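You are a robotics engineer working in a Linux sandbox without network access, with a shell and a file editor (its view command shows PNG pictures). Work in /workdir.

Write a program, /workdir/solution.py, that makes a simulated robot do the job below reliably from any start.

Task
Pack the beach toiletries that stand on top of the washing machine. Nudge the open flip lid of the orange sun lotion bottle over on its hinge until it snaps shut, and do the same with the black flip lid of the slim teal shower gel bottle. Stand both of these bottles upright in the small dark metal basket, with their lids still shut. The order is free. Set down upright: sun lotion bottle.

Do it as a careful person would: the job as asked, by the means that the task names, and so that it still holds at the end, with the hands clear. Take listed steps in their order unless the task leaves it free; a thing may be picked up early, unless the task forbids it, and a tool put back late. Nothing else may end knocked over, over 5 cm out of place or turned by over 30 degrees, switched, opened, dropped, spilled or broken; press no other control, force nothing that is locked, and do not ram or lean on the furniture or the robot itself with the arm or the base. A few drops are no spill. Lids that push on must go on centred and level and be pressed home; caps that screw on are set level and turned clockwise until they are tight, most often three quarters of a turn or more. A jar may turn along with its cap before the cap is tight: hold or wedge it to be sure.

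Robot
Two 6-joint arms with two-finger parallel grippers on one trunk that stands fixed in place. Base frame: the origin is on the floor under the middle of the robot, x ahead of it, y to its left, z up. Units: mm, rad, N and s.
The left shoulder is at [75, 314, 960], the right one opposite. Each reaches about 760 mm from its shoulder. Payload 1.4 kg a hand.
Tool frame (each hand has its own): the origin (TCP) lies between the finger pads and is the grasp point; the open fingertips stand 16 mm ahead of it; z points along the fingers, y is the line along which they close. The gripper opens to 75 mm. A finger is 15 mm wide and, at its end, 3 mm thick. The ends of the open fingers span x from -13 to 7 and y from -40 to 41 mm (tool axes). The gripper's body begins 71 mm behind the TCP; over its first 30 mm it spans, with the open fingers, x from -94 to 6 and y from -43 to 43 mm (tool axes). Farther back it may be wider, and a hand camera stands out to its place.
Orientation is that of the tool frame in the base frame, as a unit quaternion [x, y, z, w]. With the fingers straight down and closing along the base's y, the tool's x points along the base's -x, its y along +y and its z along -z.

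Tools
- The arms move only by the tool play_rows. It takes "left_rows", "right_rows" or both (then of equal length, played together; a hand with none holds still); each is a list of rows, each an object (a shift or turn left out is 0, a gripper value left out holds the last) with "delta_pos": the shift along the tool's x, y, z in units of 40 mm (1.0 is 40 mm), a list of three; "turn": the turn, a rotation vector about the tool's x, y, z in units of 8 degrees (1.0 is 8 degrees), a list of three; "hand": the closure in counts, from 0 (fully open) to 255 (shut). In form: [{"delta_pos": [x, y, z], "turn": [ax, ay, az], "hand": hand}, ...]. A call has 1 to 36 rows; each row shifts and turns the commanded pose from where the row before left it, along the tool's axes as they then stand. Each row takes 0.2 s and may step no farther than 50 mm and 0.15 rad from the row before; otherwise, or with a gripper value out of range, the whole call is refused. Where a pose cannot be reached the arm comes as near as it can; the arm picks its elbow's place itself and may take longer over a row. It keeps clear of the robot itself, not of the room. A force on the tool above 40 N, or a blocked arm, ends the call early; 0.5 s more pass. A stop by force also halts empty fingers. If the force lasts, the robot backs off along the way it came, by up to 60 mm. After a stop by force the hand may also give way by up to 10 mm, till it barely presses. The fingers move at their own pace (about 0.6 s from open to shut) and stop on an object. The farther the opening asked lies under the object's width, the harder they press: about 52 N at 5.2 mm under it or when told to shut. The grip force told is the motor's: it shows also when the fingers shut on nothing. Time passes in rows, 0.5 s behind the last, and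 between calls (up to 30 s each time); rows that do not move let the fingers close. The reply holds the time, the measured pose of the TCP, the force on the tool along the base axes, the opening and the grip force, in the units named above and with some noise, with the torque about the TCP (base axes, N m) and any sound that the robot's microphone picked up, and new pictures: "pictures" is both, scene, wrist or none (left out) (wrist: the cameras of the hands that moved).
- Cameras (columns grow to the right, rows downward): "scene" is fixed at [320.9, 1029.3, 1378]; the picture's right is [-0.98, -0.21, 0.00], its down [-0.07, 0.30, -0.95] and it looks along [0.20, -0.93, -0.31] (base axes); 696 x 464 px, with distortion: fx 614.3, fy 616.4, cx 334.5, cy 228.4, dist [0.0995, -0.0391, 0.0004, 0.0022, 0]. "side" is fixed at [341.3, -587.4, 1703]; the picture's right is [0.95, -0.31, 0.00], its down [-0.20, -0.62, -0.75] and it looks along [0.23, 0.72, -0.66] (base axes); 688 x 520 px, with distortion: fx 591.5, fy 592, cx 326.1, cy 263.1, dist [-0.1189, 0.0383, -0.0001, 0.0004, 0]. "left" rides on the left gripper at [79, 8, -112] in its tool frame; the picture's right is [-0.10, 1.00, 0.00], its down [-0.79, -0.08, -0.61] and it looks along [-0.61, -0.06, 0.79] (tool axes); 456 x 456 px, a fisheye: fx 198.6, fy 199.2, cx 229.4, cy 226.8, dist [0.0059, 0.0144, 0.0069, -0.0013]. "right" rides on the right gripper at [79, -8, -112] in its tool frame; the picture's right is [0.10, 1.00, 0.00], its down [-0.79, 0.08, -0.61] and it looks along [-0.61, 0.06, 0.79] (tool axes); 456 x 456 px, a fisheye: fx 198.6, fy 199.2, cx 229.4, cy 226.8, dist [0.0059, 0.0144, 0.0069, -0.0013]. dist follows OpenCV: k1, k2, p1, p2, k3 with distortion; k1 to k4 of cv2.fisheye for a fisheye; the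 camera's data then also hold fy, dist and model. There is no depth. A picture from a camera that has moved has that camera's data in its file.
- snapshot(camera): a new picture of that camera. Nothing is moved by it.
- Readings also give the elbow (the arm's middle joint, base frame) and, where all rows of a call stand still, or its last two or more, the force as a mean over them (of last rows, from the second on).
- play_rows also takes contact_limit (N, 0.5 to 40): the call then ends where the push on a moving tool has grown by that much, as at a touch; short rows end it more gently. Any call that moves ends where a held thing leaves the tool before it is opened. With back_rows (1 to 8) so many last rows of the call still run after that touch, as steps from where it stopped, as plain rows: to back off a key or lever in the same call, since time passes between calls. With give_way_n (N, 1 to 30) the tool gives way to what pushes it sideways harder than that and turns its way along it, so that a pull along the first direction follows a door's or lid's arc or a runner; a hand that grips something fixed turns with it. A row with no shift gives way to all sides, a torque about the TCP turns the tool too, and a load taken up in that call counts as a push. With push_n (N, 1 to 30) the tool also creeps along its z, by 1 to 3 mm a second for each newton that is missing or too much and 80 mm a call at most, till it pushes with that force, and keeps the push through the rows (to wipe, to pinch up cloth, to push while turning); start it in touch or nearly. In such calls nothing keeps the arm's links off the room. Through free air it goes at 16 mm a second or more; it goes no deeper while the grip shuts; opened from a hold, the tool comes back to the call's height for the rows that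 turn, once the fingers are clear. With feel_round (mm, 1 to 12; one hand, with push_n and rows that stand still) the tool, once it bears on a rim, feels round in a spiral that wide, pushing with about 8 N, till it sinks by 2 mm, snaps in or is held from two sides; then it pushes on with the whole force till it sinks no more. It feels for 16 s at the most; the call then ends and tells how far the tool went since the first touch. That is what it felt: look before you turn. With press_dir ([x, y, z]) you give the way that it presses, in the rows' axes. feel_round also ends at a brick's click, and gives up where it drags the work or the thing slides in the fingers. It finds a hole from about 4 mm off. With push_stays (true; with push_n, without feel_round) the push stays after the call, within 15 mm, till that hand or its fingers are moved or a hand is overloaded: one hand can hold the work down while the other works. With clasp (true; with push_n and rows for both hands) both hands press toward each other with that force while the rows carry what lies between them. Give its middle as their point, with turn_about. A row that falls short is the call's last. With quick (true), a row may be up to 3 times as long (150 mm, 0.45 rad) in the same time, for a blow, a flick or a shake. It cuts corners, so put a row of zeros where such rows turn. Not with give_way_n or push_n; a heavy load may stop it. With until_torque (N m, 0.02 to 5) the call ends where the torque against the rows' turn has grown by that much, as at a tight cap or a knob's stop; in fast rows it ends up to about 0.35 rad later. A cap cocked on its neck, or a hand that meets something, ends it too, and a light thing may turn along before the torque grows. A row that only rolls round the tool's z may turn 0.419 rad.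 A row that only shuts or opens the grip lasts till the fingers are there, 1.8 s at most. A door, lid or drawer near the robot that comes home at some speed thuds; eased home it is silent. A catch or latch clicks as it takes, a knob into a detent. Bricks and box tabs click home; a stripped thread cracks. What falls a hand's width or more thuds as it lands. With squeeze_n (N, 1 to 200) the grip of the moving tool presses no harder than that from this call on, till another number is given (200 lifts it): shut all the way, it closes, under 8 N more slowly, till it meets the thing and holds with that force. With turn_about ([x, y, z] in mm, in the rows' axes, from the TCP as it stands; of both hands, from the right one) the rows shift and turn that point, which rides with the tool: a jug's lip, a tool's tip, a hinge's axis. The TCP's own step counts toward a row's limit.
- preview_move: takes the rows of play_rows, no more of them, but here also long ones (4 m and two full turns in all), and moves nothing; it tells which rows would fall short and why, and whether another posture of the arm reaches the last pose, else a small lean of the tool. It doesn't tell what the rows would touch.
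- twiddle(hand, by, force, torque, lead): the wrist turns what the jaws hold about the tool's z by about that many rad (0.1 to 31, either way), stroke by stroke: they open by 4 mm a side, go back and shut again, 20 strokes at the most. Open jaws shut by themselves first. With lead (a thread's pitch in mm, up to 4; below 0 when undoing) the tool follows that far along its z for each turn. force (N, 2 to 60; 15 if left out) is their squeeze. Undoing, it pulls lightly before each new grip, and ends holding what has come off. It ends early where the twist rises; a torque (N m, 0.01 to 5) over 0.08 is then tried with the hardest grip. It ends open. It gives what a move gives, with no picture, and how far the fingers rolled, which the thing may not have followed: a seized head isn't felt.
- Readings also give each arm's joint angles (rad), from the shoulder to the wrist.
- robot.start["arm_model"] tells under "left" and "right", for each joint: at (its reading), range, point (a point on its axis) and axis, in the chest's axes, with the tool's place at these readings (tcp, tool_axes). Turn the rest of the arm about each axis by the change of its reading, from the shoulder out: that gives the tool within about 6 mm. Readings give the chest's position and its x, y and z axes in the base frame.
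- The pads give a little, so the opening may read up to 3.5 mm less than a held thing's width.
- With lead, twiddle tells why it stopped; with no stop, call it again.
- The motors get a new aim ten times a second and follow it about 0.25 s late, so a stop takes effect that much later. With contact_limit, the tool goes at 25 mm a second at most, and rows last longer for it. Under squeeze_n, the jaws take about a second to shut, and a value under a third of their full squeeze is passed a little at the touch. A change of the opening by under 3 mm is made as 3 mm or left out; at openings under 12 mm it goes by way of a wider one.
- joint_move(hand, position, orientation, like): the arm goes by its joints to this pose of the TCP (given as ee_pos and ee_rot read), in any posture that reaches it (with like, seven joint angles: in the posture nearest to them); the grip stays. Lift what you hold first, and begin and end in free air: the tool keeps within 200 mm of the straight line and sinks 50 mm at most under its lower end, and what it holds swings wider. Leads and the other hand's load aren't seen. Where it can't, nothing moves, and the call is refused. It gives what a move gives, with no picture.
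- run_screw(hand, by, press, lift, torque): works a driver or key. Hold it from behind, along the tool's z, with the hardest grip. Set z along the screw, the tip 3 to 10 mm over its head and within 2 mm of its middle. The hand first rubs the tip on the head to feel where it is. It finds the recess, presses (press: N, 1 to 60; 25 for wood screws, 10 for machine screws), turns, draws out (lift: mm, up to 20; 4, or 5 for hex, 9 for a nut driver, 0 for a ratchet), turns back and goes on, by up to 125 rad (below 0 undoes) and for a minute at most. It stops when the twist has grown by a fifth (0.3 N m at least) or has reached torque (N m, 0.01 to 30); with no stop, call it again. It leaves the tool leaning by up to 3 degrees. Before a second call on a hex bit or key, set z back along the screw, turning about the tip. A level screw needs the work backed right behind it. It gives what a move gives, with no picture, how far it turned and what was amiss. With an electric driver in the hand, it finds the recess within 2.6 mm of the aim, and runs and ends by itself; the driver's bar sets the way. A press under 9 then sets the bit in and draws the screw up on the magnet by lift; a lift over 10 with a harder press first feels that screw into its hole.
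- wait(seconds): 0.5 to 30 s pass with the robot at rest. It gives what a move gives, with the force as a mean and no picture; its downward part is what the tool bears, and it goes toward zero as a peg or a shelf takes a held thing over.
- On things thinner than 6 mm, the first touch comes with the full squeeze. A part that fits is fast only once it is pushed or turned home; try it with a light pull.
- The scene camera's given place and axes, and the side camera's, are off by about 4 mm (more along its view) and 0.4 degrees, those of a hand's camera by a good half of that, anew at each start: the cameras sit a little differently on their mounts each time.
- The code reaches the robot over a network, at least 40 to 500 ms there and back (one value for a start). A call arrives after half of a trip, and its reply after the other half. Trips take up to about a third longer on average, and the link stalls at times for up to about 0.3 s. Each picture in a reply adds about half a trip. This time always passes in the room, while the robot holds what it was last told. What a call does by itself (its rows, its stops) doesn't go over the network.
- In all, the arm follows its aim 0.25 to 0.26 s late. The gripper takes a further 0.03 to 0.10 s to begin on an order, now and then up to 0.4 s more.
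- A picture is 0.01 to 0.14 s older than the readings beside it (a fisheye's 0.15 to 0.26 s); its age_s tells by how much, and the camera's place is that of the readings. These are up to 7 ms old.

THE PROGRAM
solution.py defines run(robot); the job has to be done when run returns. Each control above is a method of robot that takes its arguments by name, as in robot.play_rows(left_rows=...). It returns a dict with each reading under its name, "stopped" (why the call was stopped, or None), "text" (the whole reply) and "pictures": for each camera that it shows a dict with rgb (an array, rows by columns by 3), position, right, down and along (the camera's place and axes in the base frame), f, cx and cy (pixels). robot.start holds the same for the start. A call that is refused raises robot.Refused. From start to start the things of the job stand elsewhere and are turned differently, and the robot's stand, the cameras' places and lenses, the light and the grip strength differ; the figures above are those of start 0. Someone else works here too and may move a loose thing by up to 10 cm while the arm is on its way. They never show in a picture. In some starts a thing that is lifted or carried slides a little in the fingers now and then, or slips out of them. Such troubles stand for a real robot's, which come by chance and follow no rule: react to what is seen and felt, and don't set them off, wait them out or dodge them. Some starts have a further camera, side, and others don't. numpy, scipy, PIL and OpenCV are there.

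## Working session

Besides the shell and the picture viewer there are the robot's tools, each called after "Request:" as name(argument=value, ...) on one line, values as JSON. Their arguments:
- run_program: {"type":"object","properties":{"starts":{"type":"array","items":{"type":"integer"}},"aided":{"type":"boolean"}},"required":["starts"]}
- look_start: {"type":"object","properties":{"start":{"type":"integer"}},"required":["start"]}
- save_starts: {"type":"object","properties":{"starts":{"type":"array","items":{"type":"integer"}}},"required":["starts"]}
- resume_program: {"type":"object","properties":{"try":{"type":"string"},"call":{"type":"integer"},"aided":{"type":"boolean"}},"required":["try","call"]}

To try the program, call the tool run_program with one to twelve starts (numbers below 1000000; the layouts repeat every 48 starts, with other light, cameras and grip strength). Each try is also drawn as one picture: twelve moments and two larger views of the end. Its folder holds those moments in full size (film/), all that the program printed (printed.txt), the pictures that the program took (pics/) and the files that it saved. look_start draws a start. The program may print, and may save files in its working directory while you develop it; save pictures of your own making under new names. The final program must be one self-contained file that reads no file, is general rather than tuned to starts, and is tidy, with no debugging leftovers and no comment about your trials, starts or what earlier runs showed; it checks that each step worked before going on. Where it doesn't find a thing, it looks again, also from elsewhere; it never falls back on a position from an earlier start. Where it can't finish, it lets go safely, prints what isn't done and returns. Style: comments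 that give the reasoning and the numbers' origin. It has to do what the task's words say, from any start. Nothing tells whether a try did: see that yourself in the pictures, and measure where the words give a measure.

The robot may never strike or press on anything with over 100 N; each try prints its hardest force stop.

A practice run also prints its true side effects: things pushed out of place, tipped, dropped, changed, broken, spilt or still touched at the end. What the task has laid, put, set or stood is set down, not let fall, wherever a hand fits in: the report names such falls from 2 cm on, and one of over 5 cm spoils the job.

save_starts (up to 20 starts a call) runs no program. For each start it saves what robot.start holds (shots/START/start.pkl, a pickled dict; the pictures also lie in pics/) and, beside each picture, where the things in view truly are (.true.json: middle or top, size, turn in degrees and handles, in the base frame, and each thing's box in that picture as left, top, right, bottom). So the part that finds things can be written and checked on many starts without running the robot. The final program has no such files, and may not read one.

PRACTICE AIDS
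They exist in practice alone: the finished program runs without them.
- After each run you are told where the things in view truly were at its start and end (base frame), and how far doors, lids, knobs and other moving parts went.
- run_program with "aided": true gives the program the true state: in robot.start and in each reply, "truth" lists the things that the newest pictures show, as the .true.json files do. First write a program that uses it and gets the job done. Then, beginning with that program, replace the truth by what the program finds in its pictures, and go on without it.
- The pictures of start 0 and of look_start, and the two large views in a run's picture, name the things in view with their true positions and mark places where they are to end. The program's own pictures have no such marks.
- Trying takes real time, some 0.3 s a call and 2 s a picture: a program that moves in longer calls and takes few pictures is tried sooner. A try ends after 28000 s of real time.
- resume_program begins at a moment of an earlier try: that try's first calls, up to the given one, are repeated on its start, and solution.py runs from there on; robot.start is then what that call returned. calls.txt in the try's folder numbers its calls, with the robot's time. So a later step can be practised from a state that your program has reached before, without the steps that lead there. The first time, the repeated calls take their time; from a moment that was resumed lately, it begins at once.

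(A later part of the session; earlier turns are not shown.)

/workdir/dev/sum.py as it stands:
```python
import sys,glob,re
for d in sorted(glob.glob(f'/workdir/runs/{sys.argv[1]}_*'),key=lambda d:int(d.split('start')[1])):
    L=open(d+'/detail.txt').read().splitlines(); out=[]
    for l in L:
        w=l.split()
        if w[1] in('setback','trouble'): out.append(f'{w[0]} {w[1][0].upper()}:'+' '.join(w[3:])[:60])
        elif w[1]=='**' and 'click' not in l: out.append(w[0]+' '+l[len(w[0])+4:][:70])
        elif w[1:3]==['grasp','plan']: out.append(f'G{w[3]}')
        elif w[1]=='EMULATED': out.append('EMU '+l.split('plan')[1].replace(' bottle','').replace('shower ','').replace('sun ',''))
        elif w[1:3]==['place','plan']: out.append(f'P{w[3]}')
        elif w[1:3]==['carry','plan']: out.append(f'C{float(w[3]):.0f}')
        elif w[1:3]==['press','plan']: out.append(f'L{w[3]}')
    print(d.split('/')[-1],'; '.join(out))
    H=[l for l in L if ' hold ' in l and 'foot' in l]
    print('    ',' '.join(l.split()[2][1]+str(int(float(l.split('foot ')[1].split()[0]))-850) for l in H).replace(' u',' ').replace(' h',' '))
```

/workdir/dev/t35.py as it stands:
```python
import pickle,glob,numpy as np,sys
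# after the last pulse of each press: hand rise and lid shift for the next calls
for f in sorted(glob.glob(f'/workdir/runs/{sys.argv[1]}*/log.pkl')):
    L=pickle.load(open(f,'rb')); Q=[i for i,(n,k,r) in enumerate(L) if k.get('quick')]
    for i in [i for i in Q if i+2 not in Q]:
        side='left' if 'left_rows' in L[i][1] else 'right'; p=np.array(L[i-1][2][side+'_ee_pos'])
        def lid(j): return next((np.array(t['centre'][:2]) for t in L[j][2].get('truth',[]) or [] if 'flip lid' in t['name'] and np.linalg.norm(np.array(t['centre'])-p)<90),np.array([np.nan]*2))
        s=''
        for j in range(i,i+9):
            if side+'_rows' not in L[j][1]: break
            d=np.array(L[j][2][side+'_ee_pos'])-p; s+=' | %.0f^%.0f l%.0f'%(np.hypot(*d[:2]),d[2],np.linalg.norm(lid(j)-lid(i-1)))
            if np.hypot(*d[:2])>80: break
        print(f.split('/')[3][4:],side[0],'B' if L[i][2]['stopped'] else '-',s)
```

Request:
run_program(starts=[130,128,34,82,24,3], aided=true)

```text
start 130: the program ran to its end; ended at 505 s after 485 calls; force stops 0; side effects: none; picture: runs/048_start130/film.png
truly, at the start (base frame, mm): orange sun lotion bottle flip lid middle [737.0, 231.0, 1016.0], turned to 80.0 degrees (shut 0.0, open 150.0); teal shower gel bottle flip lid middle [604.0, -275.0, 1036.0], turned to 80.0 degrees (shut 0.0, open 150.0); sun lotion bottle middle [738.0, 246.0, 926.0], turned 177.0 degrees; top basket top [611.0, -83.0, 854.0], turned 84.0 degrees; shower gel bottle middle [591.0, -282.0, 936.0], turned -61.0 degrees; washing machine start button middle [494.0, -275.0, 760.0], slid to -0.0 (shut 0.0, open 2.0); washing machine power button middle [494.0, -170.0, 760.0], slid to -0.0 (shut 0.0, open 2.0); tumble dryer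 water tank middle [548.0, -462.0, 768.0], slid to 0.0 (shut 0.0, open 200.0); washing machine soap drawer middle [577.0, 166.0, 770.0], slid to 0.0 (shut 0.0, open 200.0); wire basket middle [611.0, -83.0, 902.0], turned 84.0 degrees; washing machine program dial middle [486.0, -15.0, 776.0], turned to 0.0 degrees (shut 0.0, open 315.0); tumble dryer program dial middle [466.0, -645.0, 776.0], turned to 0.0 degrees (shut 0.0, open 315.0); laundry liquid bottle middle [780.0, 150.0, 950.0], turned -90.0 degrees; laundry liquid bottle cap middle [780.0, 150.0, 1043.0], turned -90.0 degrees
truly, at the end (base frame, mm): orange sun lotion bottle flip lid middle [585.0, -54.0, 1010.0], turned to -0.0 degrees (shut 0.0, open 150.0); teal shower gel bottle flip lid middle [583.0, -120.0, 1030.0], turned to -0.0 degrees (shut 0.0, open 150.0); sun lotion bottle middle [585.0, -54.0, 930.0], turned 146.0 degrees; top basket top [611.0, -83.0, 854.0], turned 84.0 degrees; shower gel bottle middle [583.0, -119.0, 940.0], turned 7.0 degrees; washing machine start button middle [494.0, -275.0, 760.0], slid to -0.0 (shut 0.0, open 2.0); wire basket middle [611.0, -83.0, 902.0], turned 84.0 degrees; washing machine power button middle [494.0, -170.0, 760.0], slid to -0.0 (shut 0.0, open 2.0); laundry liquid bottle cap middle [780.0, 150.0, 1043.0], turned -90.0 degrees; washing machine soap drawer middle [577.0, 166.0, 770.0], slid to 0.0 (shut 0.0, open 200.0); washing machine program dial middle [486.0, -15.0, 776.0], turned to 0.0 degrees (shut 0.0, open 315.0); tumble dryer water tank middle [548.0, -462.0, 768.0], slid to 0.0 (shut 0.0, open 200.0); laundry liquid bottle middle [780.0, 150.0, 950.0], turned -90.0 degrees
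truly, parts that move: orange sun lotion bottle flip lid turns from 0 (shut) to 150 (open) degrees: 80 at the start, -0 to 80 on the way, -0 at the end; teal shower gel bottle flip lid turns from 0 (shut) to 150 (open) degrees: 80 at the start, -0 to 80.9 on the way, -0 at the end; washing machine start button slides from 0 (shut) to 2 (open) mm: -0 at the start, -0 to -0 on the way, -0 at the end; washing machine power button slides from 0 (shut) to 2 (open) mm: -0 at the start, -0 to -0 on the way, -0 at the end; tumble dryer water tank slides from 0 (shut) to 200 (open) mm: 0 at the start, 0 to 0 on the way, 0 at the end; washing machine soap drawer slides from 0 (shut) to 200 (open) mm: 0 at the start, 0 to 0 on the way, 0 at the end; washing machine program dial turns from 0 (shut) to 315 (open) degrees: 0 at the start, 0 to 0 on the way, 0 at the end; tumble dryer program dial turns from 0 (shut) to 315 (open) degrees: 0 at the start, 0 to 0 on the way, 0 at the end
Setback: the lid of the sun lotion bottle did not click.
Done: both bottles stand shut in the basket.

start 128: the program ran to its end; ended at 688 s after 681 calls; force stops 0; side effects: none; picture: runs/048_start128/film.png
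truly, at the start (base frame, mm): orange sun lotion bottle flip lid middle [661.0, 211.0, 1016.0], turned to 80.0 degrees (shut 0.0, open 150.0); teal shower gel bottle flip lid middle [652.0, -154.0, 1036.0], turned to 80.0 degrees (shut 0.0, open 150.0); sun lotion bottle middle [647.0, 214.0, 926.0], turned -102.0 degrees; top basket top [685.0, -21.0, 854.0], turned -90.0 degrees; shower gel bottle middle [653.0, -140.0, 936.0], turned 175.0 degrees; washing machine start button middle [544.0, -275.0, 760.0], slid to -0.0 (shut 0.0, open 2.0); washing machine power button middle [544.0, -170.0, 760.0], slid to -0.0 (shut 0.0, open 2.0); tumble dryer water tank middle [598.0, -462.0, 768.0], slid to 0.0 (shut 0.0, open 200.0); washing machine soap drawer middle [627.0, 166.0, 770.0], slid to 0.0 (shut 0.0, open 200.0); washing machine program dial middle [536.0, -15.0, 776.0], turned to 0.0 degrees (shut 0.0, open 315.0); tumble dryer program dial middle [516.0, -645.0, 776.0], turned to 0.0 degrees (shut 0.0, open 315.0); wire basket middle [685.0, -22.0, 902.0], turned -90.0 degrees
truly, at the end (base frame, mm): orange sun lotion bottle flip lid middle [726.0, 6.0, 1010.0], turned to -0.0 degrees (shut 0.0, open 150.0); teal shower gel bottle flip lid middle [713.0, -55.0, 1030.0], turned to -0.0 degrees (shut 0.0, open 150.0); sun lotion bottle middle [726.0, 6.0, 930.0], turned 179.0 degrees; top basket top [685.0, -21.0, 854.0], turned -90.0 degrees; shower gel bottle middle [713.0, -55.0, 940.0], turned -139.0 degrees; washing machine start button middle [544.0, -275.0, 760.0], slid to -0.0 (shut 0.0, open 2.0); washing machine power button middle [544.0, -170.0, 760.0], slid to -0.0 (shut 0.0, open 2.0); washing machine soap drawer middle [627.0, 166.0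, 770.0], slid to 0.0 (shut 0.0, open 200.0)
truly, parts that move: orange sun lotion bottle flip lid turns from 0 (shut) to 150 (open) degrees: 80 at the start, -0 to 80 on the way, -0 at the end; teal shower gel bottle flip lid turns from 0 (shut) to 150 (open) degrees: 80 at the start, -0 to 80 on the way, -0 at the end; washing machine start button slides from 0 (shut) to 2 (open) mm: -0 at the start, -0 to -0 on the way, -0 at the end; washing machine power button slides from 0 (shut) to 2 (open) mm: -0 at the start, -0 to -0 on the way, -0 at the end; tumble dryer water tank slides from 0 (shut) to 200 (open) mm: 0 at the start, 0 to 0 on the way, 0 at the end; washing machine soap drawer slides from 0 (shut) to 200 (open) mm: 0 at the start, 0 to 0 on the way, 0 at the end; washing machine program dial turns from 0 (shut) to 315 (open) degrees: 0 at the start, 0 to 0 on the way, 0 at the end; tumble dryer program dial turns from 0 (shut) to 315 (open) degrees: 0 at the start, 0 to 0 on the way, 0 at the end
Setback: the lid of the sun lotion bottle did not click.
Setback: there is no room to carry the shower gel bottle.
Setback: there is no room to carry the shower gel bottle.
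Setback: there is no room to carry the shower gel bottle.
Setback: there is no room to carry the shower gel bottle.
Done: both bottles stand shut in the basket.

start 34: the program ran to its end; ended at 589 s after 487 calls; force stops 0; side effects: none; picture: runs/048_start34/film.png
truly, at the start (base frame, mm): orange sun lotion bottle flip lid middle [737.0, 231.0, 1016.0], turned to 80.0 degrees (shut 0.0, open 150.0); teal shower gel bottle flip lid middle [604.0, -275.0, 1036.0], turned to 80.0 degrees (shut 0.0, open 150.0); sun lotion bottle middle [738.0, 246.0, 926.0], turned 177.0 degrees; top basket top [611.0, -83.0, 854.0], turned 84.0 degrees; shower gel bottle middle [591.0, -282.0, 936.0], turned -61.0 degrees; washing machine start button middle [494.0, -275.0, 760.0], slid to -0.0 (shut 0.0, open 2.0); washing machine power button middle [494.0, -170.0, 760.0], slid to -0.0 (shut 0.0, open 2.0); tumble dryer water tank middle [548.0, -462.0, 768.0], slid to 0.0 (shut 0.0, open 200.0); washing machine soap drawer middle [577.0, 166.0, 770.0], slid to 0.0 (shut 0.0, open 200.0); wire basket middle [611.0, -83.0, 902.0], turned 84.0 degrees; washing machine program dial middle [486.0, -15.0, 776.0], turned to 0.0 degrees (shut 0.0, open 315.0); tumble dryer program dial middle [466.0, -645.0, 776.0], turned to 0.0 degrees (shut 0.0, open 315.0); laundry liquid bottle middle [780.0, 150.0, 950.0], turned -90.0 degrees; laundry liquid bottle cap middle [780.0, 150.0, 1043.0], turned -90.0 degrees
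truly, at the end (base frame, mm): orange sun lotion bottle flip lid middle [583.0, -61.0, 1010.0], turned to -0.0 degrees (shut 0.0, open 150.0); teal shower gel bottle flip lid middle [583.0, -122.0, 1030.0], turned to -0.0 degrees (shut 0.0, open 150.0); sun lotion bottle middle [583.0, -61.0, 930.0], turned 143.0 degrees; top basket top [611.0, -83.0, 854.0], turned 84.0 degrees; shower gel bottle middle [583.0, -122.0, 940.0], turned 5.0 degrees; washing machine start button middle [494.0, -275.0, 760.0], slid to -0.0 (shut 0.0, open 2.0); wire basket middle [611.0, -83.0, 902.0], turned 84.0 degrees; washing machine power button middle [494.0, -170.0, 760.0], slid to -0.0 (shut 0.0, open 2.0); laundry liquid bottle cap middle [780.0, 150.0, 1043.0], turned -90.0 degrees; washing machine soap drawer middle [577.0, 166.0, 770.0], slid to 0.0 (shut 0.0, open 200.0); washing machine program dial middle [486.0, -15.0, 776.0], turned to 0.0 degrees (shut 0.0, open 315.0); tumble dryer water tank middle [548.0, -462.0, 768.0], slid to 0.0 (shut 0.0, open 200.0); laundry liquid bottle middle [780.0, 150.0, 950.0], turned -90.0 degrees
truly, parts that move: orange sun lotion bottle flip lid turns from 0 (shut) to 150 (open) degrees: 80 at the start, -0 to 80 on the way, -0 at the end; teal shower gel bottle flip lid turns from 0 (shut) to 150 (open) degrees: 80 at the start, -0 to 80 on the way, -0 at the end; washing machine start button slides from 0 (shut) to 2 (open) mm: -0 at the start, -0 to -0 on the way, -0 at the end; washing machine power button slides from 0 (shut) to 2 (open) mm: -0 at the start, -0 to -0 on the way, -0 at the end; tumble dryer water tank slides from 0 (shut) to 200 (open) mm: 0 at the start, 0 to 0 on the way, 0 at the end; washing machine soap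 drawer slides from 0 (shut) to 200 (open) mm: 0 at the start, 0 to 0 on the way, 0 at the end; washing machine program dial turns from 0 (shut) to 315 (open) degrees: 0 at the start, 0 to 0 on the way, 0 at the end; tumble dryer program dial turns from 0 (shut) to 315 (open) degrees: 0 at the start, 0 to 0 on the way, 0 at the end
Setback: the lid of the sun lotion bottle did not click.
Done: both bottles stand shut in the basket.

start 82: the program ran to its end; ended at 338 s after 333 calls; force stops 0; side effects: none; picture: runs/048_start82/film.png
truly, at the start (base frame, mm): orange sun lotion bottle flip lid middle [737.0, 231.0, 1016.0], turned to 80.0 degrees (shut 0.0, open 150.0); teal shower gel bottle flip lid middle [604.0, -275.0, 1036.0], turned to 80.0 degrees (shut 0.0, open 150.0); sun lotion bottle middle [738.0, 246.0, 926.0], turned 177.0 degrees; top basket top [611.0, -83.0, 854.0], turned 84.0 degrees; shower gel bottle middle [591.0, -282.0, 936.0], turned -61.0 degrees; washing machine start button middle [494.0, -275.0, 760.0], slid to -0.0 (shut 0.0, open 2.0); washing machine power button middle [494.0, -170.0, 760.0], slid to -0.0 (shut 0.0, open 2.0); tumble dryer water tank middle [548.0, -462.0, 768.0], slid to 0.0 (shut 0.0, open 200.0); washing machine soap drawer middle [577.0, 166.0, 770.0], slid to 0.0 (shut 0.0, open 200.0); wire basket middle [611.0, -83.0, 902.0], turned 84.0 degrees; washing machine program dial middle [486.0, -15.0, 776.0], turned to 0.0 degrees (shut 0.0, open 315.0); tumble dryer program dial middle [466.0, -645.0, 776.0], turned to 0.0 degrees (shut 0.0, open 315.0); laundry liquid bottle middle [780.0, 150.0, 950.0], turned -90.0 degrees; laundry liquid bottle cap middle [780.0, 150.0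, 1043.0], turned -90.0 degrees
truly, at the end (base frame, mm): orange sun lotion bottle flip lid middle [581.0, -60.0, 1010.0], turned to -0.0 degrees (shut 0.0, open 150.0); teal shower gel bottle flip lid middle [584.0, -121.0, 1030.0], turned to -0.0 degrees (shut 0.0, open 150.0); sun lotion bottle middle [581.0, -60.0, 930.0], turned 142.0 degrees; top basket top [611.0, -83.0, 854.0], turned 84.0 degrees; shower gel bottle middle [584.0, -121.0, 940.0], turned 2.0 degrees; washing machine start button middle [494.0, -275.0, 760.0], slid to -0.0 (shut 0.0, open 2.0); wire basket middle [611.0, -83.0, 902.0], turned 84.0 degrees; washing machine power button middle [494.0, -170.0, 760.0], slid to -0.0 (shut 0.0, open 2.0); laundry liquid bottle cap middle [780.0, 150.0, 1043.0], turned -90.0 degrees; washing machine soap drawer middle [577.0, 166.0, 770.0], slid to 0.0 (shut 0.0, open 200.0); washing machine program dial middle [486.0, -15.0, 776.0], turned to 0.0 degrees (shut 0.0, open 315.0); tumble dryer water tank middle [548.0, -462.0, 768.0], slid to 0.0 (shut 0.0, open 200.0); laundry liquid bottle middle [780.0, 150.0, 950.0], turned -90.0 degrees
truly, parts that move: orange sun lotion bottle flip lid turns from 0 (shut) to 150 (open) degrees: 80 at the start, -0 to 80 on the way, -0 at the end; teal shower gel bottle flip lid turns from 0 (shut) to 150 (open) degrees: 80 at the start, -0 to 80 on the way, -0 at the end; washing machine start button slides from 0 (shut) to 2 (open) mm: -0 at the start, -0 to -0 on the way, -0 at the end; washing machine power button slides from 0 (shut) to 2 (open) mm: -0 at the start, -0 to -0 on the way, -0 at the end; tumble dryer water tank slides from 0 (shut) to 200 (open) mm: 0 at the start, 0 to 0 on the way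, 0 at the end; washing machine soap drawer slides from 0 (shut) to 200 (open) mm: 0 at the start, 0 to 0 on the way, 0 at the end; washing machine program dial turns from 0 (shut) to 315 (open) degrees: 0 at the start, 0 to 0 on the way, 0 at the end; tumble dryer program dial turns from 0 (shut) to 315 (open) degrees: 0 at the start, 0 to 0 on the way, 0 at the end
Done: both bottles stand shut in the basket.

start 24: the program ran to its end; ended at 412 s after 327 calls; force stops 0; side effects: none; picture: runs/048_start24/film.png
truly, at the start (base frame, mm): orange sun lotion bottle flip lid middle [689.0, 283.0, 1016.0], turned to 80.0 degrees (shut 0.0, open 150.0); teal shower gel bottle flip lid middle [636.0, -246.0, 1036.0], turned to 80.0 degrees (shut 0.0, open 150.0); sun lotion bottle middle [697.0, 295.0, 926.0], turned 148.0 degrees; top basket top [651.0, 70.0, 854.0], turned 83.0 degrees; shower gel bottle middle [647.0, -236.0, 936.0], turned 132.0 degrees; washing machine start button middle [544.0, -225.0, 760.0], slid to -0.0 (shut 0.0, open 2.0); tumble dryer water tank middle [598.0, -412.0, 768.0], slid to 0.0 (shut 0.0, open 200.0); washing machine power button middle [544.0, -120.0, 760.0], slid to -0.0 (shut 0.0, open 2.0); washing machine soap drawer middle [627.0, 216.0, 770.0], slid to 0.0 (shut 0.0, open 200.0); washing machine program dial middle [536.0, 35.0, 776.0], turned to 0.0 degrees (shut 0.0, open 315.0); tumble dryer program dial middle [516.0, -595.0, 776.0], turned to 0.0 degrees (shut 0.0, open 315.0); wire basket middle [651.0, 70.0, 902.0], turned 83.0 degrees; laundry liquid bottle middle [830.0, 200.0, 950.0], turned -90.0 degrees
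truly, at the end (base frame, mm): orange sun lotion bottle flip lid middle [632.0, 109.0, 1010.0], turned to -0.0 degrees (shut 0.0, open 150.0); teal shower gel bottle flip lid middle [626.0, 38.0, 1030.0], turned to -0.0 degrees (shut 0.0, open 150.0); sun lotion bottle middle [632.0, 108.0, 930.0], turned 156.0 degrees; top basket top [651.0, 70.0, 854.0], turned 83.0 degrees; shower gel bottle middle [626.0, 38.0, 940.0], turned -167.0 degrees; washing machine start button middle [544.0, -225.0, 760.0], slid to -0.0 (shut 0.0, open 2.0); wire basket middle [651.0, 70.0, 902.0], turned 83.0 degrees; washing machine power button middle [544.0, -120.0, 760.0], slid to -0.0 (shut 0.0, open 2.0); washing machine soap drawer middle [627.0, 216.0, 770.0], slid to 0.0 (shut 0.0, open 200.0); washing machine program dial middle [536.0, 35.0, 776.0], turned to 0.0 degrees (shut 0.0, open 315.0); laundry liquid bottle cap middle [830.0, 200.0, 1043.0], turned -90.0 degrees; tumble dryer water tank middle [598.0, -412.0, 768.0], slid to 0.0 (shut 0.0, open 200.0)
truly, parts that move: orange sun lotion bottle flip lid turns from 0 (shut) to 150 (open) degrees: 80 at the start, -0 to 80 on the way, -0 at the end; teal shower gel bottle flip lid turns from 0 (shut) to 150 (open) degrees: 80 at the start, -0 to 80 on the way, -0 at the end; washing machine start button slides from 0 (shut) to 2 (open) mm: -0 at the start, -0 to -0 on the way, -0 at the end; tumble dryer water tank slides from 0 (shut) to 200 (open) mm: 0 at the start, 0 to 0 on the way, 0 at the end; washing machine power button slides from 0 (shut) to 2 (open) mm: -0 at the start, -0 to -0 on the way, -0 at the end; washing machine soap drawer slides from 0 (shut) to 200 (open) mm: 0 at the start, 0 to 0 on the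 way, 0 at the end; washing machine program dial turns from 0 (shut) to 315 (open) degrees: 0 at the start, 0 to 0 on the way, 0 at the end; tumble dryer program dial turns from 0 (shut) to 315 (open) degrees: 0 at the start, 0 to 0 on the way, 0 at the end
Done: both bottles stand shut in the basket.

start 3: the program ran to its end; ended at 505 s after 321 calls; force stops 1, the hardest at 40 N; side effects: none; picture: runs/048_start3/film.png
truly, at the start (base frame, mm): orange sun lotion bottle flip lid middle [549.0, 301.0, 1016.0], turned to 80.0 degrees (shut 0.0, open 150.0); teal shower gel bottle flip lid middle [531.0, -118.0, 1036.0], turned to 80.0 degrees (shut 0.0, open 150.0); sun lotion bottle middle [562.0, 295.0, 926.0], turned 67.0 degrees; top basket top [587.0, 99.0, 854.0], turned 112.0 degrees; shower gel bottle middle [517.0, -117.0, 936.0], turned -93.0 degrees; tumble dryer water tank middle [548.0, -362.0, 768.0], slid to 0.0 (shut 0.0, open 200.0); washing machine start button middle [494.0, -175.0, 760.0], slid to -0.0 (shut 0.0, open 2.0); tumble dryer program dial middle [466.0, -545.0, 776.0], turned to 0.0 degrees (shut 0.0, open 315.0); washing machine power button middle [494.0, -70.0, 760.0], slid to -0.0 (shut 0.0, open 2.0); washing machine soap drawer middle [577.0, 266.0, 770.0], slid to 0.0 (shut 0.0, open 200.0); washing machine program dial middle [486.0, 85.0, 776.0], turned to 0.0 degrees (shut 0.0, open 315.0); wire basket middle [587.0, 99.0, 902.0], turned 112.0 degrees; t-shirt middle [767.0, -504.0, 880.0], its own corners [[713.0, -349.0, 858.0], [829.0, -342.0, 855.0], [685.0, -449.0, 856.0], [851.0, -446.0, 861.0]], 26% lying open; tumble dryer power button middle [474.0, -700.0, 760.0], slid to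 -0.0 (shut 0.0, open 2.0)
truly, at the end (base frame, mm): orange sun lotion bottle flip lid middle [636.0, 145.0, 1010.0], turned to -0.0 degrees (shut 0.0, open 150.0); teal shower gel bottle flip lid middle [549.0, 76.0, 1030.0], turned to -0.0 degrees (shut 0.0, open 150.0); sun lotion bottle middle [636.0, 146.0, 930.0], turned -38.0 degrees; top basket top [587.0, 99.0, 854.0], turned 112.0 degrees; shower gel bottle middle [549.0, 76.0, 940.0], turned -88.0 degrees; wire basket middle [587.0, 99.0, 902.0], turned 112.0 degrees; washing machine start button middle [494.0, -175.0, 760.0], slid to -0.0 (shut 0.0, open 2.0); laundry liquid bottle cap middle [780.0, 250.0, 1043.0], turned -90.0 degrees; tumble dryer water tank middle [548.0, -362.0, 768.0], slid to 0.0 (shut 0.0, open 200.0); washing machine soap drawer middle [577.0, 266.0, 770.0], slid to 0.0 (shut 0.0, open 200.0); washing machine program dial middle [486.0, 85.0, 776.0], turned to 0.0 degrees (shut 0.0, open 315.0); fabric conditioner bottle cap middle [780.0, 110.0, 1043.0], turned -90.0 degrees; washing machine power button middle [494.0, -70.0, 760.0], slid to -0.0 (shut 0.0, open 2.0); laundry liquid bottle middle [780.0, 250.0, 950.0], turned -90.0 degrees
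truly, parts that move: orange sun lotion bottle flip lid turns from 0 (shut) to 150 (open) degrees: 80 at the start, -0 to 80 on the way, -0 at the end; teal shower gel bottle flip lid turns from 0 (shut) to 150 (open) degrees: 80 at the start, -0 to 80 on the way, -0 at the end; tumble dryer water tank slides from 0 (shut) to 200 (open) mm: 0 at the start, 0 to 0 on the way, 0 at the end; washing machine start button slides from 0 (shut) to 2 (open) mm: -0 at the start, -0 to -0 on the way, -0 at the end; tumble dryer program dial turns from 0 (shut) to 315 (open) degrees: 0 at the start, 0 to 0 on the way, 0 at the end; washing machine power button slides from 0 (shut) to 2 (open) mm: -0 at the start, -0 to -0 on the way, -0 at the end; washing machine soap drawer slides from 0 (shut) to 200 (open) mm: 0 at the start, 0 to 0 on the way, 0 at the end; washing machine program dial turns from 0 (shut) to 315 (open) degrees: 0 at the start, 0 to 0 on the way, 0 at the end
Done: both bottles stand shut in the basket.
```

```bash
cd /workdir; ls; cp -r src src_048 2>/dev/null; python3 dev/t35.py 048; python3 dev/sum.py 048 | head -120
```

```text
__pycache__
dev
fin_tail.py
final_031.py
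mk.sh
mkfinal.py
pics
runs
shots
solution.py
src
src_024
src_025
src_028
src_029
src_030
src_031
src_old
start0
start128 l B  | 3^1 l5 | 1^7 l3 | 1^14 l2 | 1^17 l2 | 1^17 l2 | 2^21 l2 | 112^45 l2
start128 l B  | 3^1 l7 | 2^-1 l1 | 2^5 l1 | 2^8 l1 | 2^9 l1 | 2^13 l1 | 112^48 l1
start128 r -  | 1^-2 l1 | 3^-0 l2 | 2^11 l1 | 128^28 l1
start130 l B  | 2^10 l0 | 2^1 l5 | 1^1 l3 | 1^2 l3 | 0^6 l3 | 1^7 l3 | 2^13 l3 | 121^52 l3
start130 l -  | 1^-3 l1 | 1^2 l1 | 1^10 l1 | 2^16 l1 | 127^39 l1
start130 r -  | 1^-2 l0 | 4^6 l6 | 2^19 l6 | 126^38 l6
start24 l B  | 0^-2 l2 | 3^-1 l2 | 2^4 l2 | 2^5 l2 | 3^12 l2 | 124^38 l2
start24 r -  | 0^-2 l0 | 1^11 l0 | 1^27 l0 | 137^36 l0
start3 l B  | 3^-0 l7 | 3^0 l4 | 1^7 l1 | 2^10 l1 | 3^16 l1 | 134^51 l1
start3 r -  | 1^-2 l0 | 1^6 l0 | 1^19 l0 | 119^46 l0
start34 l B  | 3^1 l1 | 1^1 l3 | 2^0 l1 | 2^4 l1 | 1^9 l1 | 2^13 l1 | 123^50 l1
start34 l -  | 1^-2 l0 | 1^2 l0 | 1^13 l0 | 127^45 l0
start34 r -  | 3^-3 l2 | 2^11 l7 | 2^23 l7 | 124^43 l7
start82 l -  | 2^-4 l2 | 2^3 l1 | 2^9 l3 | 1^17 l3 | 133^38 l3
start82 r -  | 1^-2 l1 | 3^10 l0 | 2^23 l0 | 125^48 l0
048_start3 L1.0; L0.92; G0.89; P0.69; C11; G1.0; P1.00; C51
     u-1 10 38 47 53 55 52 53 4 0 15 43 53 52 51 51 55 4
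048_start24 L1.0; L1.0; G0.95; P0.96; C11; G1.0; P1.00; C20
     h0 5 35 49 47 53 52 54 51 52 4 0 9 32 47 53 55 55 53 3
048_start34 L1.0; 45  {'stopped in row 5 (left hand)': 'the arm was blocked (hand on someth; 51 S:the lid of the sun lotion bottle did not click; L0.93; G1.0; P1.00; C49; L0.99; L0.97; G1.0; P1.00; C21; G0.99; P1.00; C33
     u0 12 35 53 52 53 56 -1 0 23 11 37 49 47 43 48 51 4 0 23 34 59 54 53 55 54 53 52 3
048_start82 L0.98; L0.96; G0.96; P1.00; C21; G0.91; P1.00; C27
     h0 13 35 50 47 48 47 50 4 0 10 36 50 51 54 48 56 52 53 52 51 3
048_start128 L0.89; 45  {'stopped in row 5 (left hand)': 'the arm was blocked (hand on someth; 51 S:the lid of the sun lotion bottle did not click; L1.0; L1.0; G0.95; P0.77; C28; G0.8; P0.84; C2; 316 T:there is no room to carry the shower gel bottle; 336 S:there is no room to carry the shower gel bottle; G0.8; P0.78; C-2; 396 T:there is no room to carry the shower gel bottle; 416 S:there is no room to carry the shower gel bottle; G0.8; P0.76; C-2; 473 T:there is no room to carry the shower gel bottle; 494 S:there is no room to carry the shower gel bottle; G0.8; P0.75; C-3; 549 T:there is no room to carry the shower gel bottle; 569 S:there is no room to carry the shower gel bottle; G0.8; P0.65; C20
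     u0 26 14 39 52 49 50 49 51 55 4 0 19 47 50 10 0 0 21 44 49 10 0 0 27 51 51 11 0 0 28 50 10 0 0 28 65 52 50 51 53 4
048_start130 L0.98; 45  {'stopped in row 5 (left hand)': 'the arm was blocked (hand on someth; 52 S:the lid of the sun lotion bottle did not click; L1.0; G0.94; P1.00; C50; L0.98; L1.0; G0.96; P1.00; C21; G0.92; P0.99; C28
     u0 9 33 51 50 51 55 0 0 21 11 40 48 48 52 49 49 51 4 0 23 11 32 53 53 56 54 56 52 4
```

```bash
cd /workdir; wc -l src/*; cat src/f_transfer.py
```

```text
  140 src/a_base.py
  207 src/b_vision.py
  278 src/c_things.py
  148 src/d_arm.py
  378 src/e_task.py
  269 src/f_transfer.py
 1420 total


class Transfer:
    """A bottle's way to one of the spots that `where` offers: in one hand, while the other one rests and watches."""

    def __init__(self, job, arm, bottle, where):
        self.job, self.arm, self.bottle, self.where, self.basket = job, arm, bottle, where, job.basket
        self.watcher = job.arms[arm is job.arms[0]]
        self.surveyed = self.basket.T   # the basket as all cameras together have it
        self.watched = fit(self.basket, self.surveyed, [self.watch()], [12, 12, 12, 0.3, 0.3, 2])   # and the watcher
        self.hold = None       # the bottle's pose in the tool's axes
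        self.checked = None    # its pose, its colour in the picture and the fingers' opening when last measured
        self.turned = 0.0      # degrees that it had then turned between the fingers since the look before
        self.trail = []        # the bottle's poses so far

    def watch(self):
        return self.clear_of_hand(self.watcher.look())

    def clear_of_hand(self, view):
        return view.without([place(self.bottle.T, self.bottle.hull),
                             *(place(self.arm.tool, part) for part in hand_parts(self.arm.opening))])

    def basket_moved(self):
        """Whether the basket has been moved; the models then move along.

        Where the watcher no longer sees its outline, it is sought together with the fixed cameras. The
        working arm may merely hide it, so a new place has to fit better, and differ by more than a survey's error.
        """
        basket, view, (seen, _, share) = self.basket, self.watch(), self.watched
        now, _, shares = fit(basket, seen, [view], [2, 2, 2, 0.3, 0.3, 1])
        self.job.log("watch", share, shares, distance(seen, now))
        if shares[0] > 0.8 * share[0] and distance(seen, now) < 8:
            return False
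        views = [view, *map(self.clear_of_hand, self.job.fixed_views())]
        (T, _, shares), (_, _, unmoved) = basket.find(views), fit(basket, self.surveyed, views, [2, 2, 2, 0.3, 0.3, 1])
        T = min((upright(T) @ turn for turn in TURNS), key=lambda T: distance(T, self.surveyed))
        self.job.log("watch plan", shares, unmoved, distance(T, self.surveyed))
        if shares.mean() < unmoved.mean() + 0.05 or distance(T, self.surveyed) < 12:
            return False
        T[2, 3] = self.surveyed[2, 3]
        self.job.relocate(basket, T @ np.linalg.inv(self.surveyed) @ basket.T)
        self.surveyed, self.watched = T, fit(basket, T, [view], [12, 12, 12, 0.3, 0.3, 2])
        return True

    def measure(self):
        """Finds the bottle in the hand, and returns the view.

        While it sits fast, its colour fills the same pixels as before; a slide of 10 mm changes over a third.
        What the basket hides counts as unchanged.
        """
        arm, bottle, whole = self.arm, self.bottle, self.arm.look()
        if arm.opening < 15:   # even a cap is 25 mm thick
            self.hold = None
            raise Setback(f"the {bottle.name} has slipped out of the hand")
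        # The fingers turn an oval toward its flat sides; their opening, with 2 mm for the pads' give, tells how far.
        T = arm.tool @ self.hold
        askew = (heading(T[:3, 0]) - heading(arm.tool[:3, 2]) + 90) % 180 - 90
        T = T @ pose(spin(np.copysign(bottle.askew(GRIP, arm.opening + 2), askew) - askew), [0, 0, 0])
        view, colour = whole.without(self.basket.pieces_before(whole, T[:3, 3])), whole.tint(*bottle.colour)
        before = colour if self.checked is None else self.checked[1]
        colour = np.where(view.free > 0, colour, before)
        same = np.minimum(colour, before).sum() / max(np.maximum(colour, before).sum(), 1)
        if same > 0.68:
            bottle.T = fit(bottle, T, [view], [3, 3, 1.5, 3, 3, 3])[0]
        else:
            bottle.T = bottle.find_slid(view, arm.tool, T)
        self.job.log("turned", heading((np.linalg.inv(arm.tool @ self.hold) @ bottle.T)[:3, 0]))
        self.job.log("hold", bottle, bottle.T, [same, bottle.match(view, bottle.T)], [view], None)
        # There may be no room for the hand to undo a turn, so the way back turns along with the bottle.
        self.turned = heading((np.linalg.inv(arm.tool @ self.hold) @ bottle.T)[:3, 0])
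        self.trail = [step @ pose(spin(self.turned), [0, 0, 0]) for step in self.trail]
        self.hold, self.checked = np.linalg.inv(arm.tool) @ bottle.T, (bottle.T, colour, arm.opening)
        return whole

    def fingers_shifted(self):
        """Both bottles taper above the grip, so a slide shows in the opening, which is steady to 0.1 mm."""
        return abs(self.arm.opening - self.checked[2]) > 0.5

    def check_due(self, spacing):
        """After so many mm or half a radian, and at once where the fingers have shifted on the bottle."""
        T, now = self.checked[0], self.arm.tool @ self.hold
        return np.linalg.norm((now - T)[:3, 3]) > spacing or distance(now, T) > 150 or self.fingers_shifted()

    def check(self):
        """Measures, and gives up a hold that has reached the cap, or leans too far to be righted on the way."""
        view = self.measure()
        if np.linalg.inv(self.hold)[2, 3] > GRIP + 18 or lean(self.bottle.T) > 15:
            raise Setback(f"the {self.bottle.name} has slid in the fingers")
        return view

    def track_basket(self, view):
        """A loaded arm sags unread, by up to 15 mm more as it reaches out; against the basket that drops out."""
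        view = view.without(place(bottle.T, bottle.hull) for bottle in self.job.bottles if bottle.T is not None)
        self.job.relocate(self.basket, fit(self.basket, self.basket.T, [view], [3, 3, 4, 0.3, 0.3, 1])[0])

    def hand_for(self, T):
        return T @ np.linalg.inv(self.hold)

    def reach_round(self, yaw, pitch):
        """Brings the open fingers round the standing bottle, measuring it anew on the way."""
        job, arm, bottle = self.job, self.arm, self.bottle
        arm.grip(75, squeeze_n=200)
        standoff = back(job.grasp_pose(bottle, yaw, pitch), 120)
        job.travel(arm, standoff)
        job.observe(arm, bottle, 12)
        try:
            for short in (65, 0):
                goal = back(job.grasp_pose(bottle, yaw, pitch), short)
                arm.nudge(between(arm.tool, goal, 0.5), pace=8)
                arm.nudge(goal, pace=8)
                arm.settle(goal, 2)
                job.observe(arm, bottle, 6)
                arm.settle(back(job.grasp_pose(bottle, yaw, pitch), short), 2)
            if self.basket_moved():
                raise Setback("the basket has been moved")
        except Setback:
            arm.nudge(standoff, pace=8)
            raise

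    def inward(self):
        """A place a short step nearer to the basket, and so farther from the worktop's edges, if there is room."""
        stands = shifted(upright(self.bottle.T), box(range(-24, 25, 12), self.arm.side * np.array([0, -10, -20]), [0]))
        ways = self.hand_for(shifted(stands[:, None], np.outer([0, CARRY], UP)))
        margins = np.minimum(gaps(stands, [self.bottle.hull], self.job.obstacles(self.bottle)) / ROOMY,
                             self.job.margins(self.arm, ways, hand_parts(75), self.bottle))
        return stands[np.argmax(worth(margins) - np.linalg.norm((stands - self.basket.T)[:, :2, 3], axis=1) / 60)]

    def lift(self):
        """Just clear, inward, and up: in short steps, so that a slipping bottle is noticed while it is low."""
        arm = self.arm
        self.check()
        # Bottle and basket stand on one level, so this look tells the basket's height for this hand as well.
        self.job.relocate(self.basket, shifted(self.basket.T, (self.bottle.T - self.basket.T)[2, 3] * UP))
        stood, inward = upright(self.bottle.T), self.inward()
        self.trail = [shifted(stood, 12 * UP)]
        for stand, height in ((stood, 10), (inward, 12), (inward, CARRY)):
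            self.trail.append(pose(self.trail[-1][:3, :3], stand[:3, 3] + 12 * UP))
            for _ in range(14):
                goal = self.hand_for(shifted(self.trail[-1], (height - 12) * UP))
                if np.linalg.norm((goal - arm.tool)[:3, 3]) < 4:
                    break
                arm.nudge(goal, gain=min(0.8, 9 / np.linalg.norm((goal - arm.tool)[:3, 3])))
                if self.check_due(22):
                    self.check()

    def plan_way(self):
        """In the basket's axes: where the bottle is to stand, and its poses on the way to above there."""
        job, arm, bottle, level = self.job, self.arm, self.bottle, self.basket.T[2, 3]
        bottle.T = arm.tool @ self.hold
        margin, stand = job.plan_place(arm, bottle, self.hold, min(75, arm.opening + 28), self.where)
        job.log("place plan", margin, None if stand is None else stand @ np.linalg.inv(self.hold))
        if margin < 0.15:
            raise Setback(f"there is no room to set the {bottle.name} down")
        start, goal = (shifted(upright(T), (level + CARRY - T[2, 3]) * UP) @ np.linalg.inv(self.hold)
                       for T in (bottle.T, stand))
        parts = hand_parts(arm.opening) + [place(self.hold, bottle.hull)]
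        points = job.obstacles(bottle)
        points = points[points[:, 2] > level + self.basket.RIM + 5]   # the height takes care of the rim
        front = min(start[0, 3], goal[0, 3], self.basket.T[0, 3] - 50)   # never out over the worktop's edge
        for heights in ([0], [0, 75]):   # low if possible, so that a slip cannot end in a long fall
            room, route = job.route(arm, start, goal, parts, points, box((0, -35, 35), (0, -60, 60), heights), front)
            if room > 10:
                break
        job.log("carry plan", room, *[g[:3, 3] for g in route])
        if room < 3:
            raise Setback(f"there is no room to carry the {bottle.name}")
        into_basket = np.linalg.inv(self.basket.T)
        return into_basket @ stand, list(into_basket @ line([start, *route], 16) @ self.hold)

    def carry(self):
        """Brings the bottle over its place, which it returns, with an eye on the hold and on the basket."""
        arm = self.arm
        stand, way = self.plan_way()
        while way:
            step = way.pop(0)
            goal = self.hand_for(self.basket.T @ step)
            arm.nudge(goal, pace=8)
            if arm.read[2, 3] < goal[2, 3] - 6:   # of the 17 mm over the rim, a third may go unheeded and 5 must stay
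                arm.settle(goal, 4)
            if arm.read[2, 3] < goal[2, 3] - 12:
                raise Setback(f"the {self.bottle.name} cannot be held high enough")
            self.trail.append(goal @ self.hold)
            if not way or self.check_due(32):
                view = self.check()
                if self.basket_moved() or abs(self.turned) > 10:   # more than two looks differ by
                    stand, way = self.plan_way()
                else:
                    self.track_basket(view)
        arm.settle(self.hand_for(self.basket.T @ step), 2)
        return self.basket.T @ stand

    def lower(self, goal):
        """Goes down over a tool pose, the last part in small steps, until the hand no longer follows."""
        arm, stalled = self.arm, []
        for _ in range(30):
            z = arm.read[2, 3]
            arm.nudge(pose(goal[:3, :3], [*goal[:2, 3], z - np.clip((z - goal[2, 3]) / 3, 5, 12)]), pace=3)
            stalled = stalled + [arm.command] if z - arm.read[2, 3] < 1.5 else []
            self.job.log("lower", arm.read[2, 3] - goal[2, 3])
            # Above the expected height a standstill may be the joints' friction, which takes more lead to overcome.
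            if len(stalled) >= (3 if z < goal[2, 3] + 6 else 6):
                return arm.drive(stalled[:1], 6)

    def set_down(self, stand):
        """Lowers the bottle onto its foot and rights it there: with its foot and height it topples at 8 degrees."""
        for _ in range(3):
            self.lower(self.hand_for(stand))
            slid = self.fingers_shifted()   # then it lands early, and the basket may hide by how much
            self.measure()
            if self.bottle.T[2, 3] > stand[2, 3] + 20 and not slid:   # the rim is 31 mm above the floor
                raise Setback(f"the {self.bottle.name} has come down on something")
            if lean(self.bottle.T) < 3:
                break
            stand = upright(self.bottle.T)
            self.arm.settle(self.hand_for(stand))

    def put_back(self):
        """Retraces the way as far as the first free place, and stands the bottle there."""
        self.measure()
        self.trail = self.trail or [upright(self.bottle.T)]
        self.arm.settle(shifted(self.arm.tool, max(0, (self.trail[-1] - self.bottle.T)[2, 3]) * UP), 4)
        while self.trail:
            step = self.trail.pop()
            self.arm.nudge(self.hand_for(step), pace=8)
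            stand = shifted(step, (self.basket.T - step)[2, 3] * UP)
            if gaps(stand[None], [self.bottle.hull], self.job.obstacles(self.bottle))[0] > 10:
                break
        self.arm.settle(self.hand_for(step), 3)
        self.measure()
        self.set_down(stand)

    def release(self):
        """Opens as far as the things around allow, and draws back along the fingers."""
        job, arm = self.job, self.arm
        way = np.array([back(arm.tool, short) for short in (0, 15, 30, 50, 75)])
        arm.grip(next((opening for opening in (75, 65) if opening > arm.opening + 20
                       and gaps(way, hand_parts(opening)[:2], job.obstacles(self.bottle)).min() > 10),
                      min(75, arm.opening + 28)), squeeze_n=200)
        for goal in way[1:]:
            arm.nudge(goal, pace=8)

    def run(self):
        """Takes the bottle with 30 N, which holds it several times over and is gentle on its thin wall."""
        job, arm, bottle = self.job, self.arm, self.bottle
        if self.where == job.in_basket:
            job.inspect_basket(arm)
        margin, yaw, pitch = job.plan_grasp(arm, bottle, self.where)
        job.log("grasp plan", margin, yaw - arm.radial(bottle.T[:3, 3]), pitch)
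        if margin < 0.2:
            raise Setback(f"there is no room to move the {bottle.name}")
        self.reach_round(yaw, pitch)
        self.hold = np.linalg.inv(arm.tool) @ bottle.T
        try:
            with contextlib.suppress(Setback):   # to the robot, a bottle that turns between the fingers has left them
                arm.grip(0, squeeze_n=30)
            job.log("gripped", arm.opening)
            self.lift()
            self.set_down(self.carry())
        except Setback:
            job.log("trouble plan", str(__import__("sys").exc_info()[1]))
            for _ in range(3):   # the fingers are not to open before the bottle stands somewhere
                with contextlib.suppress(Setback):
                    if self.hold is not None:
                        self.put_back()
                    break
            raise
        finally:
            bottle.T = upright(bottle.T)
            self.release()
```

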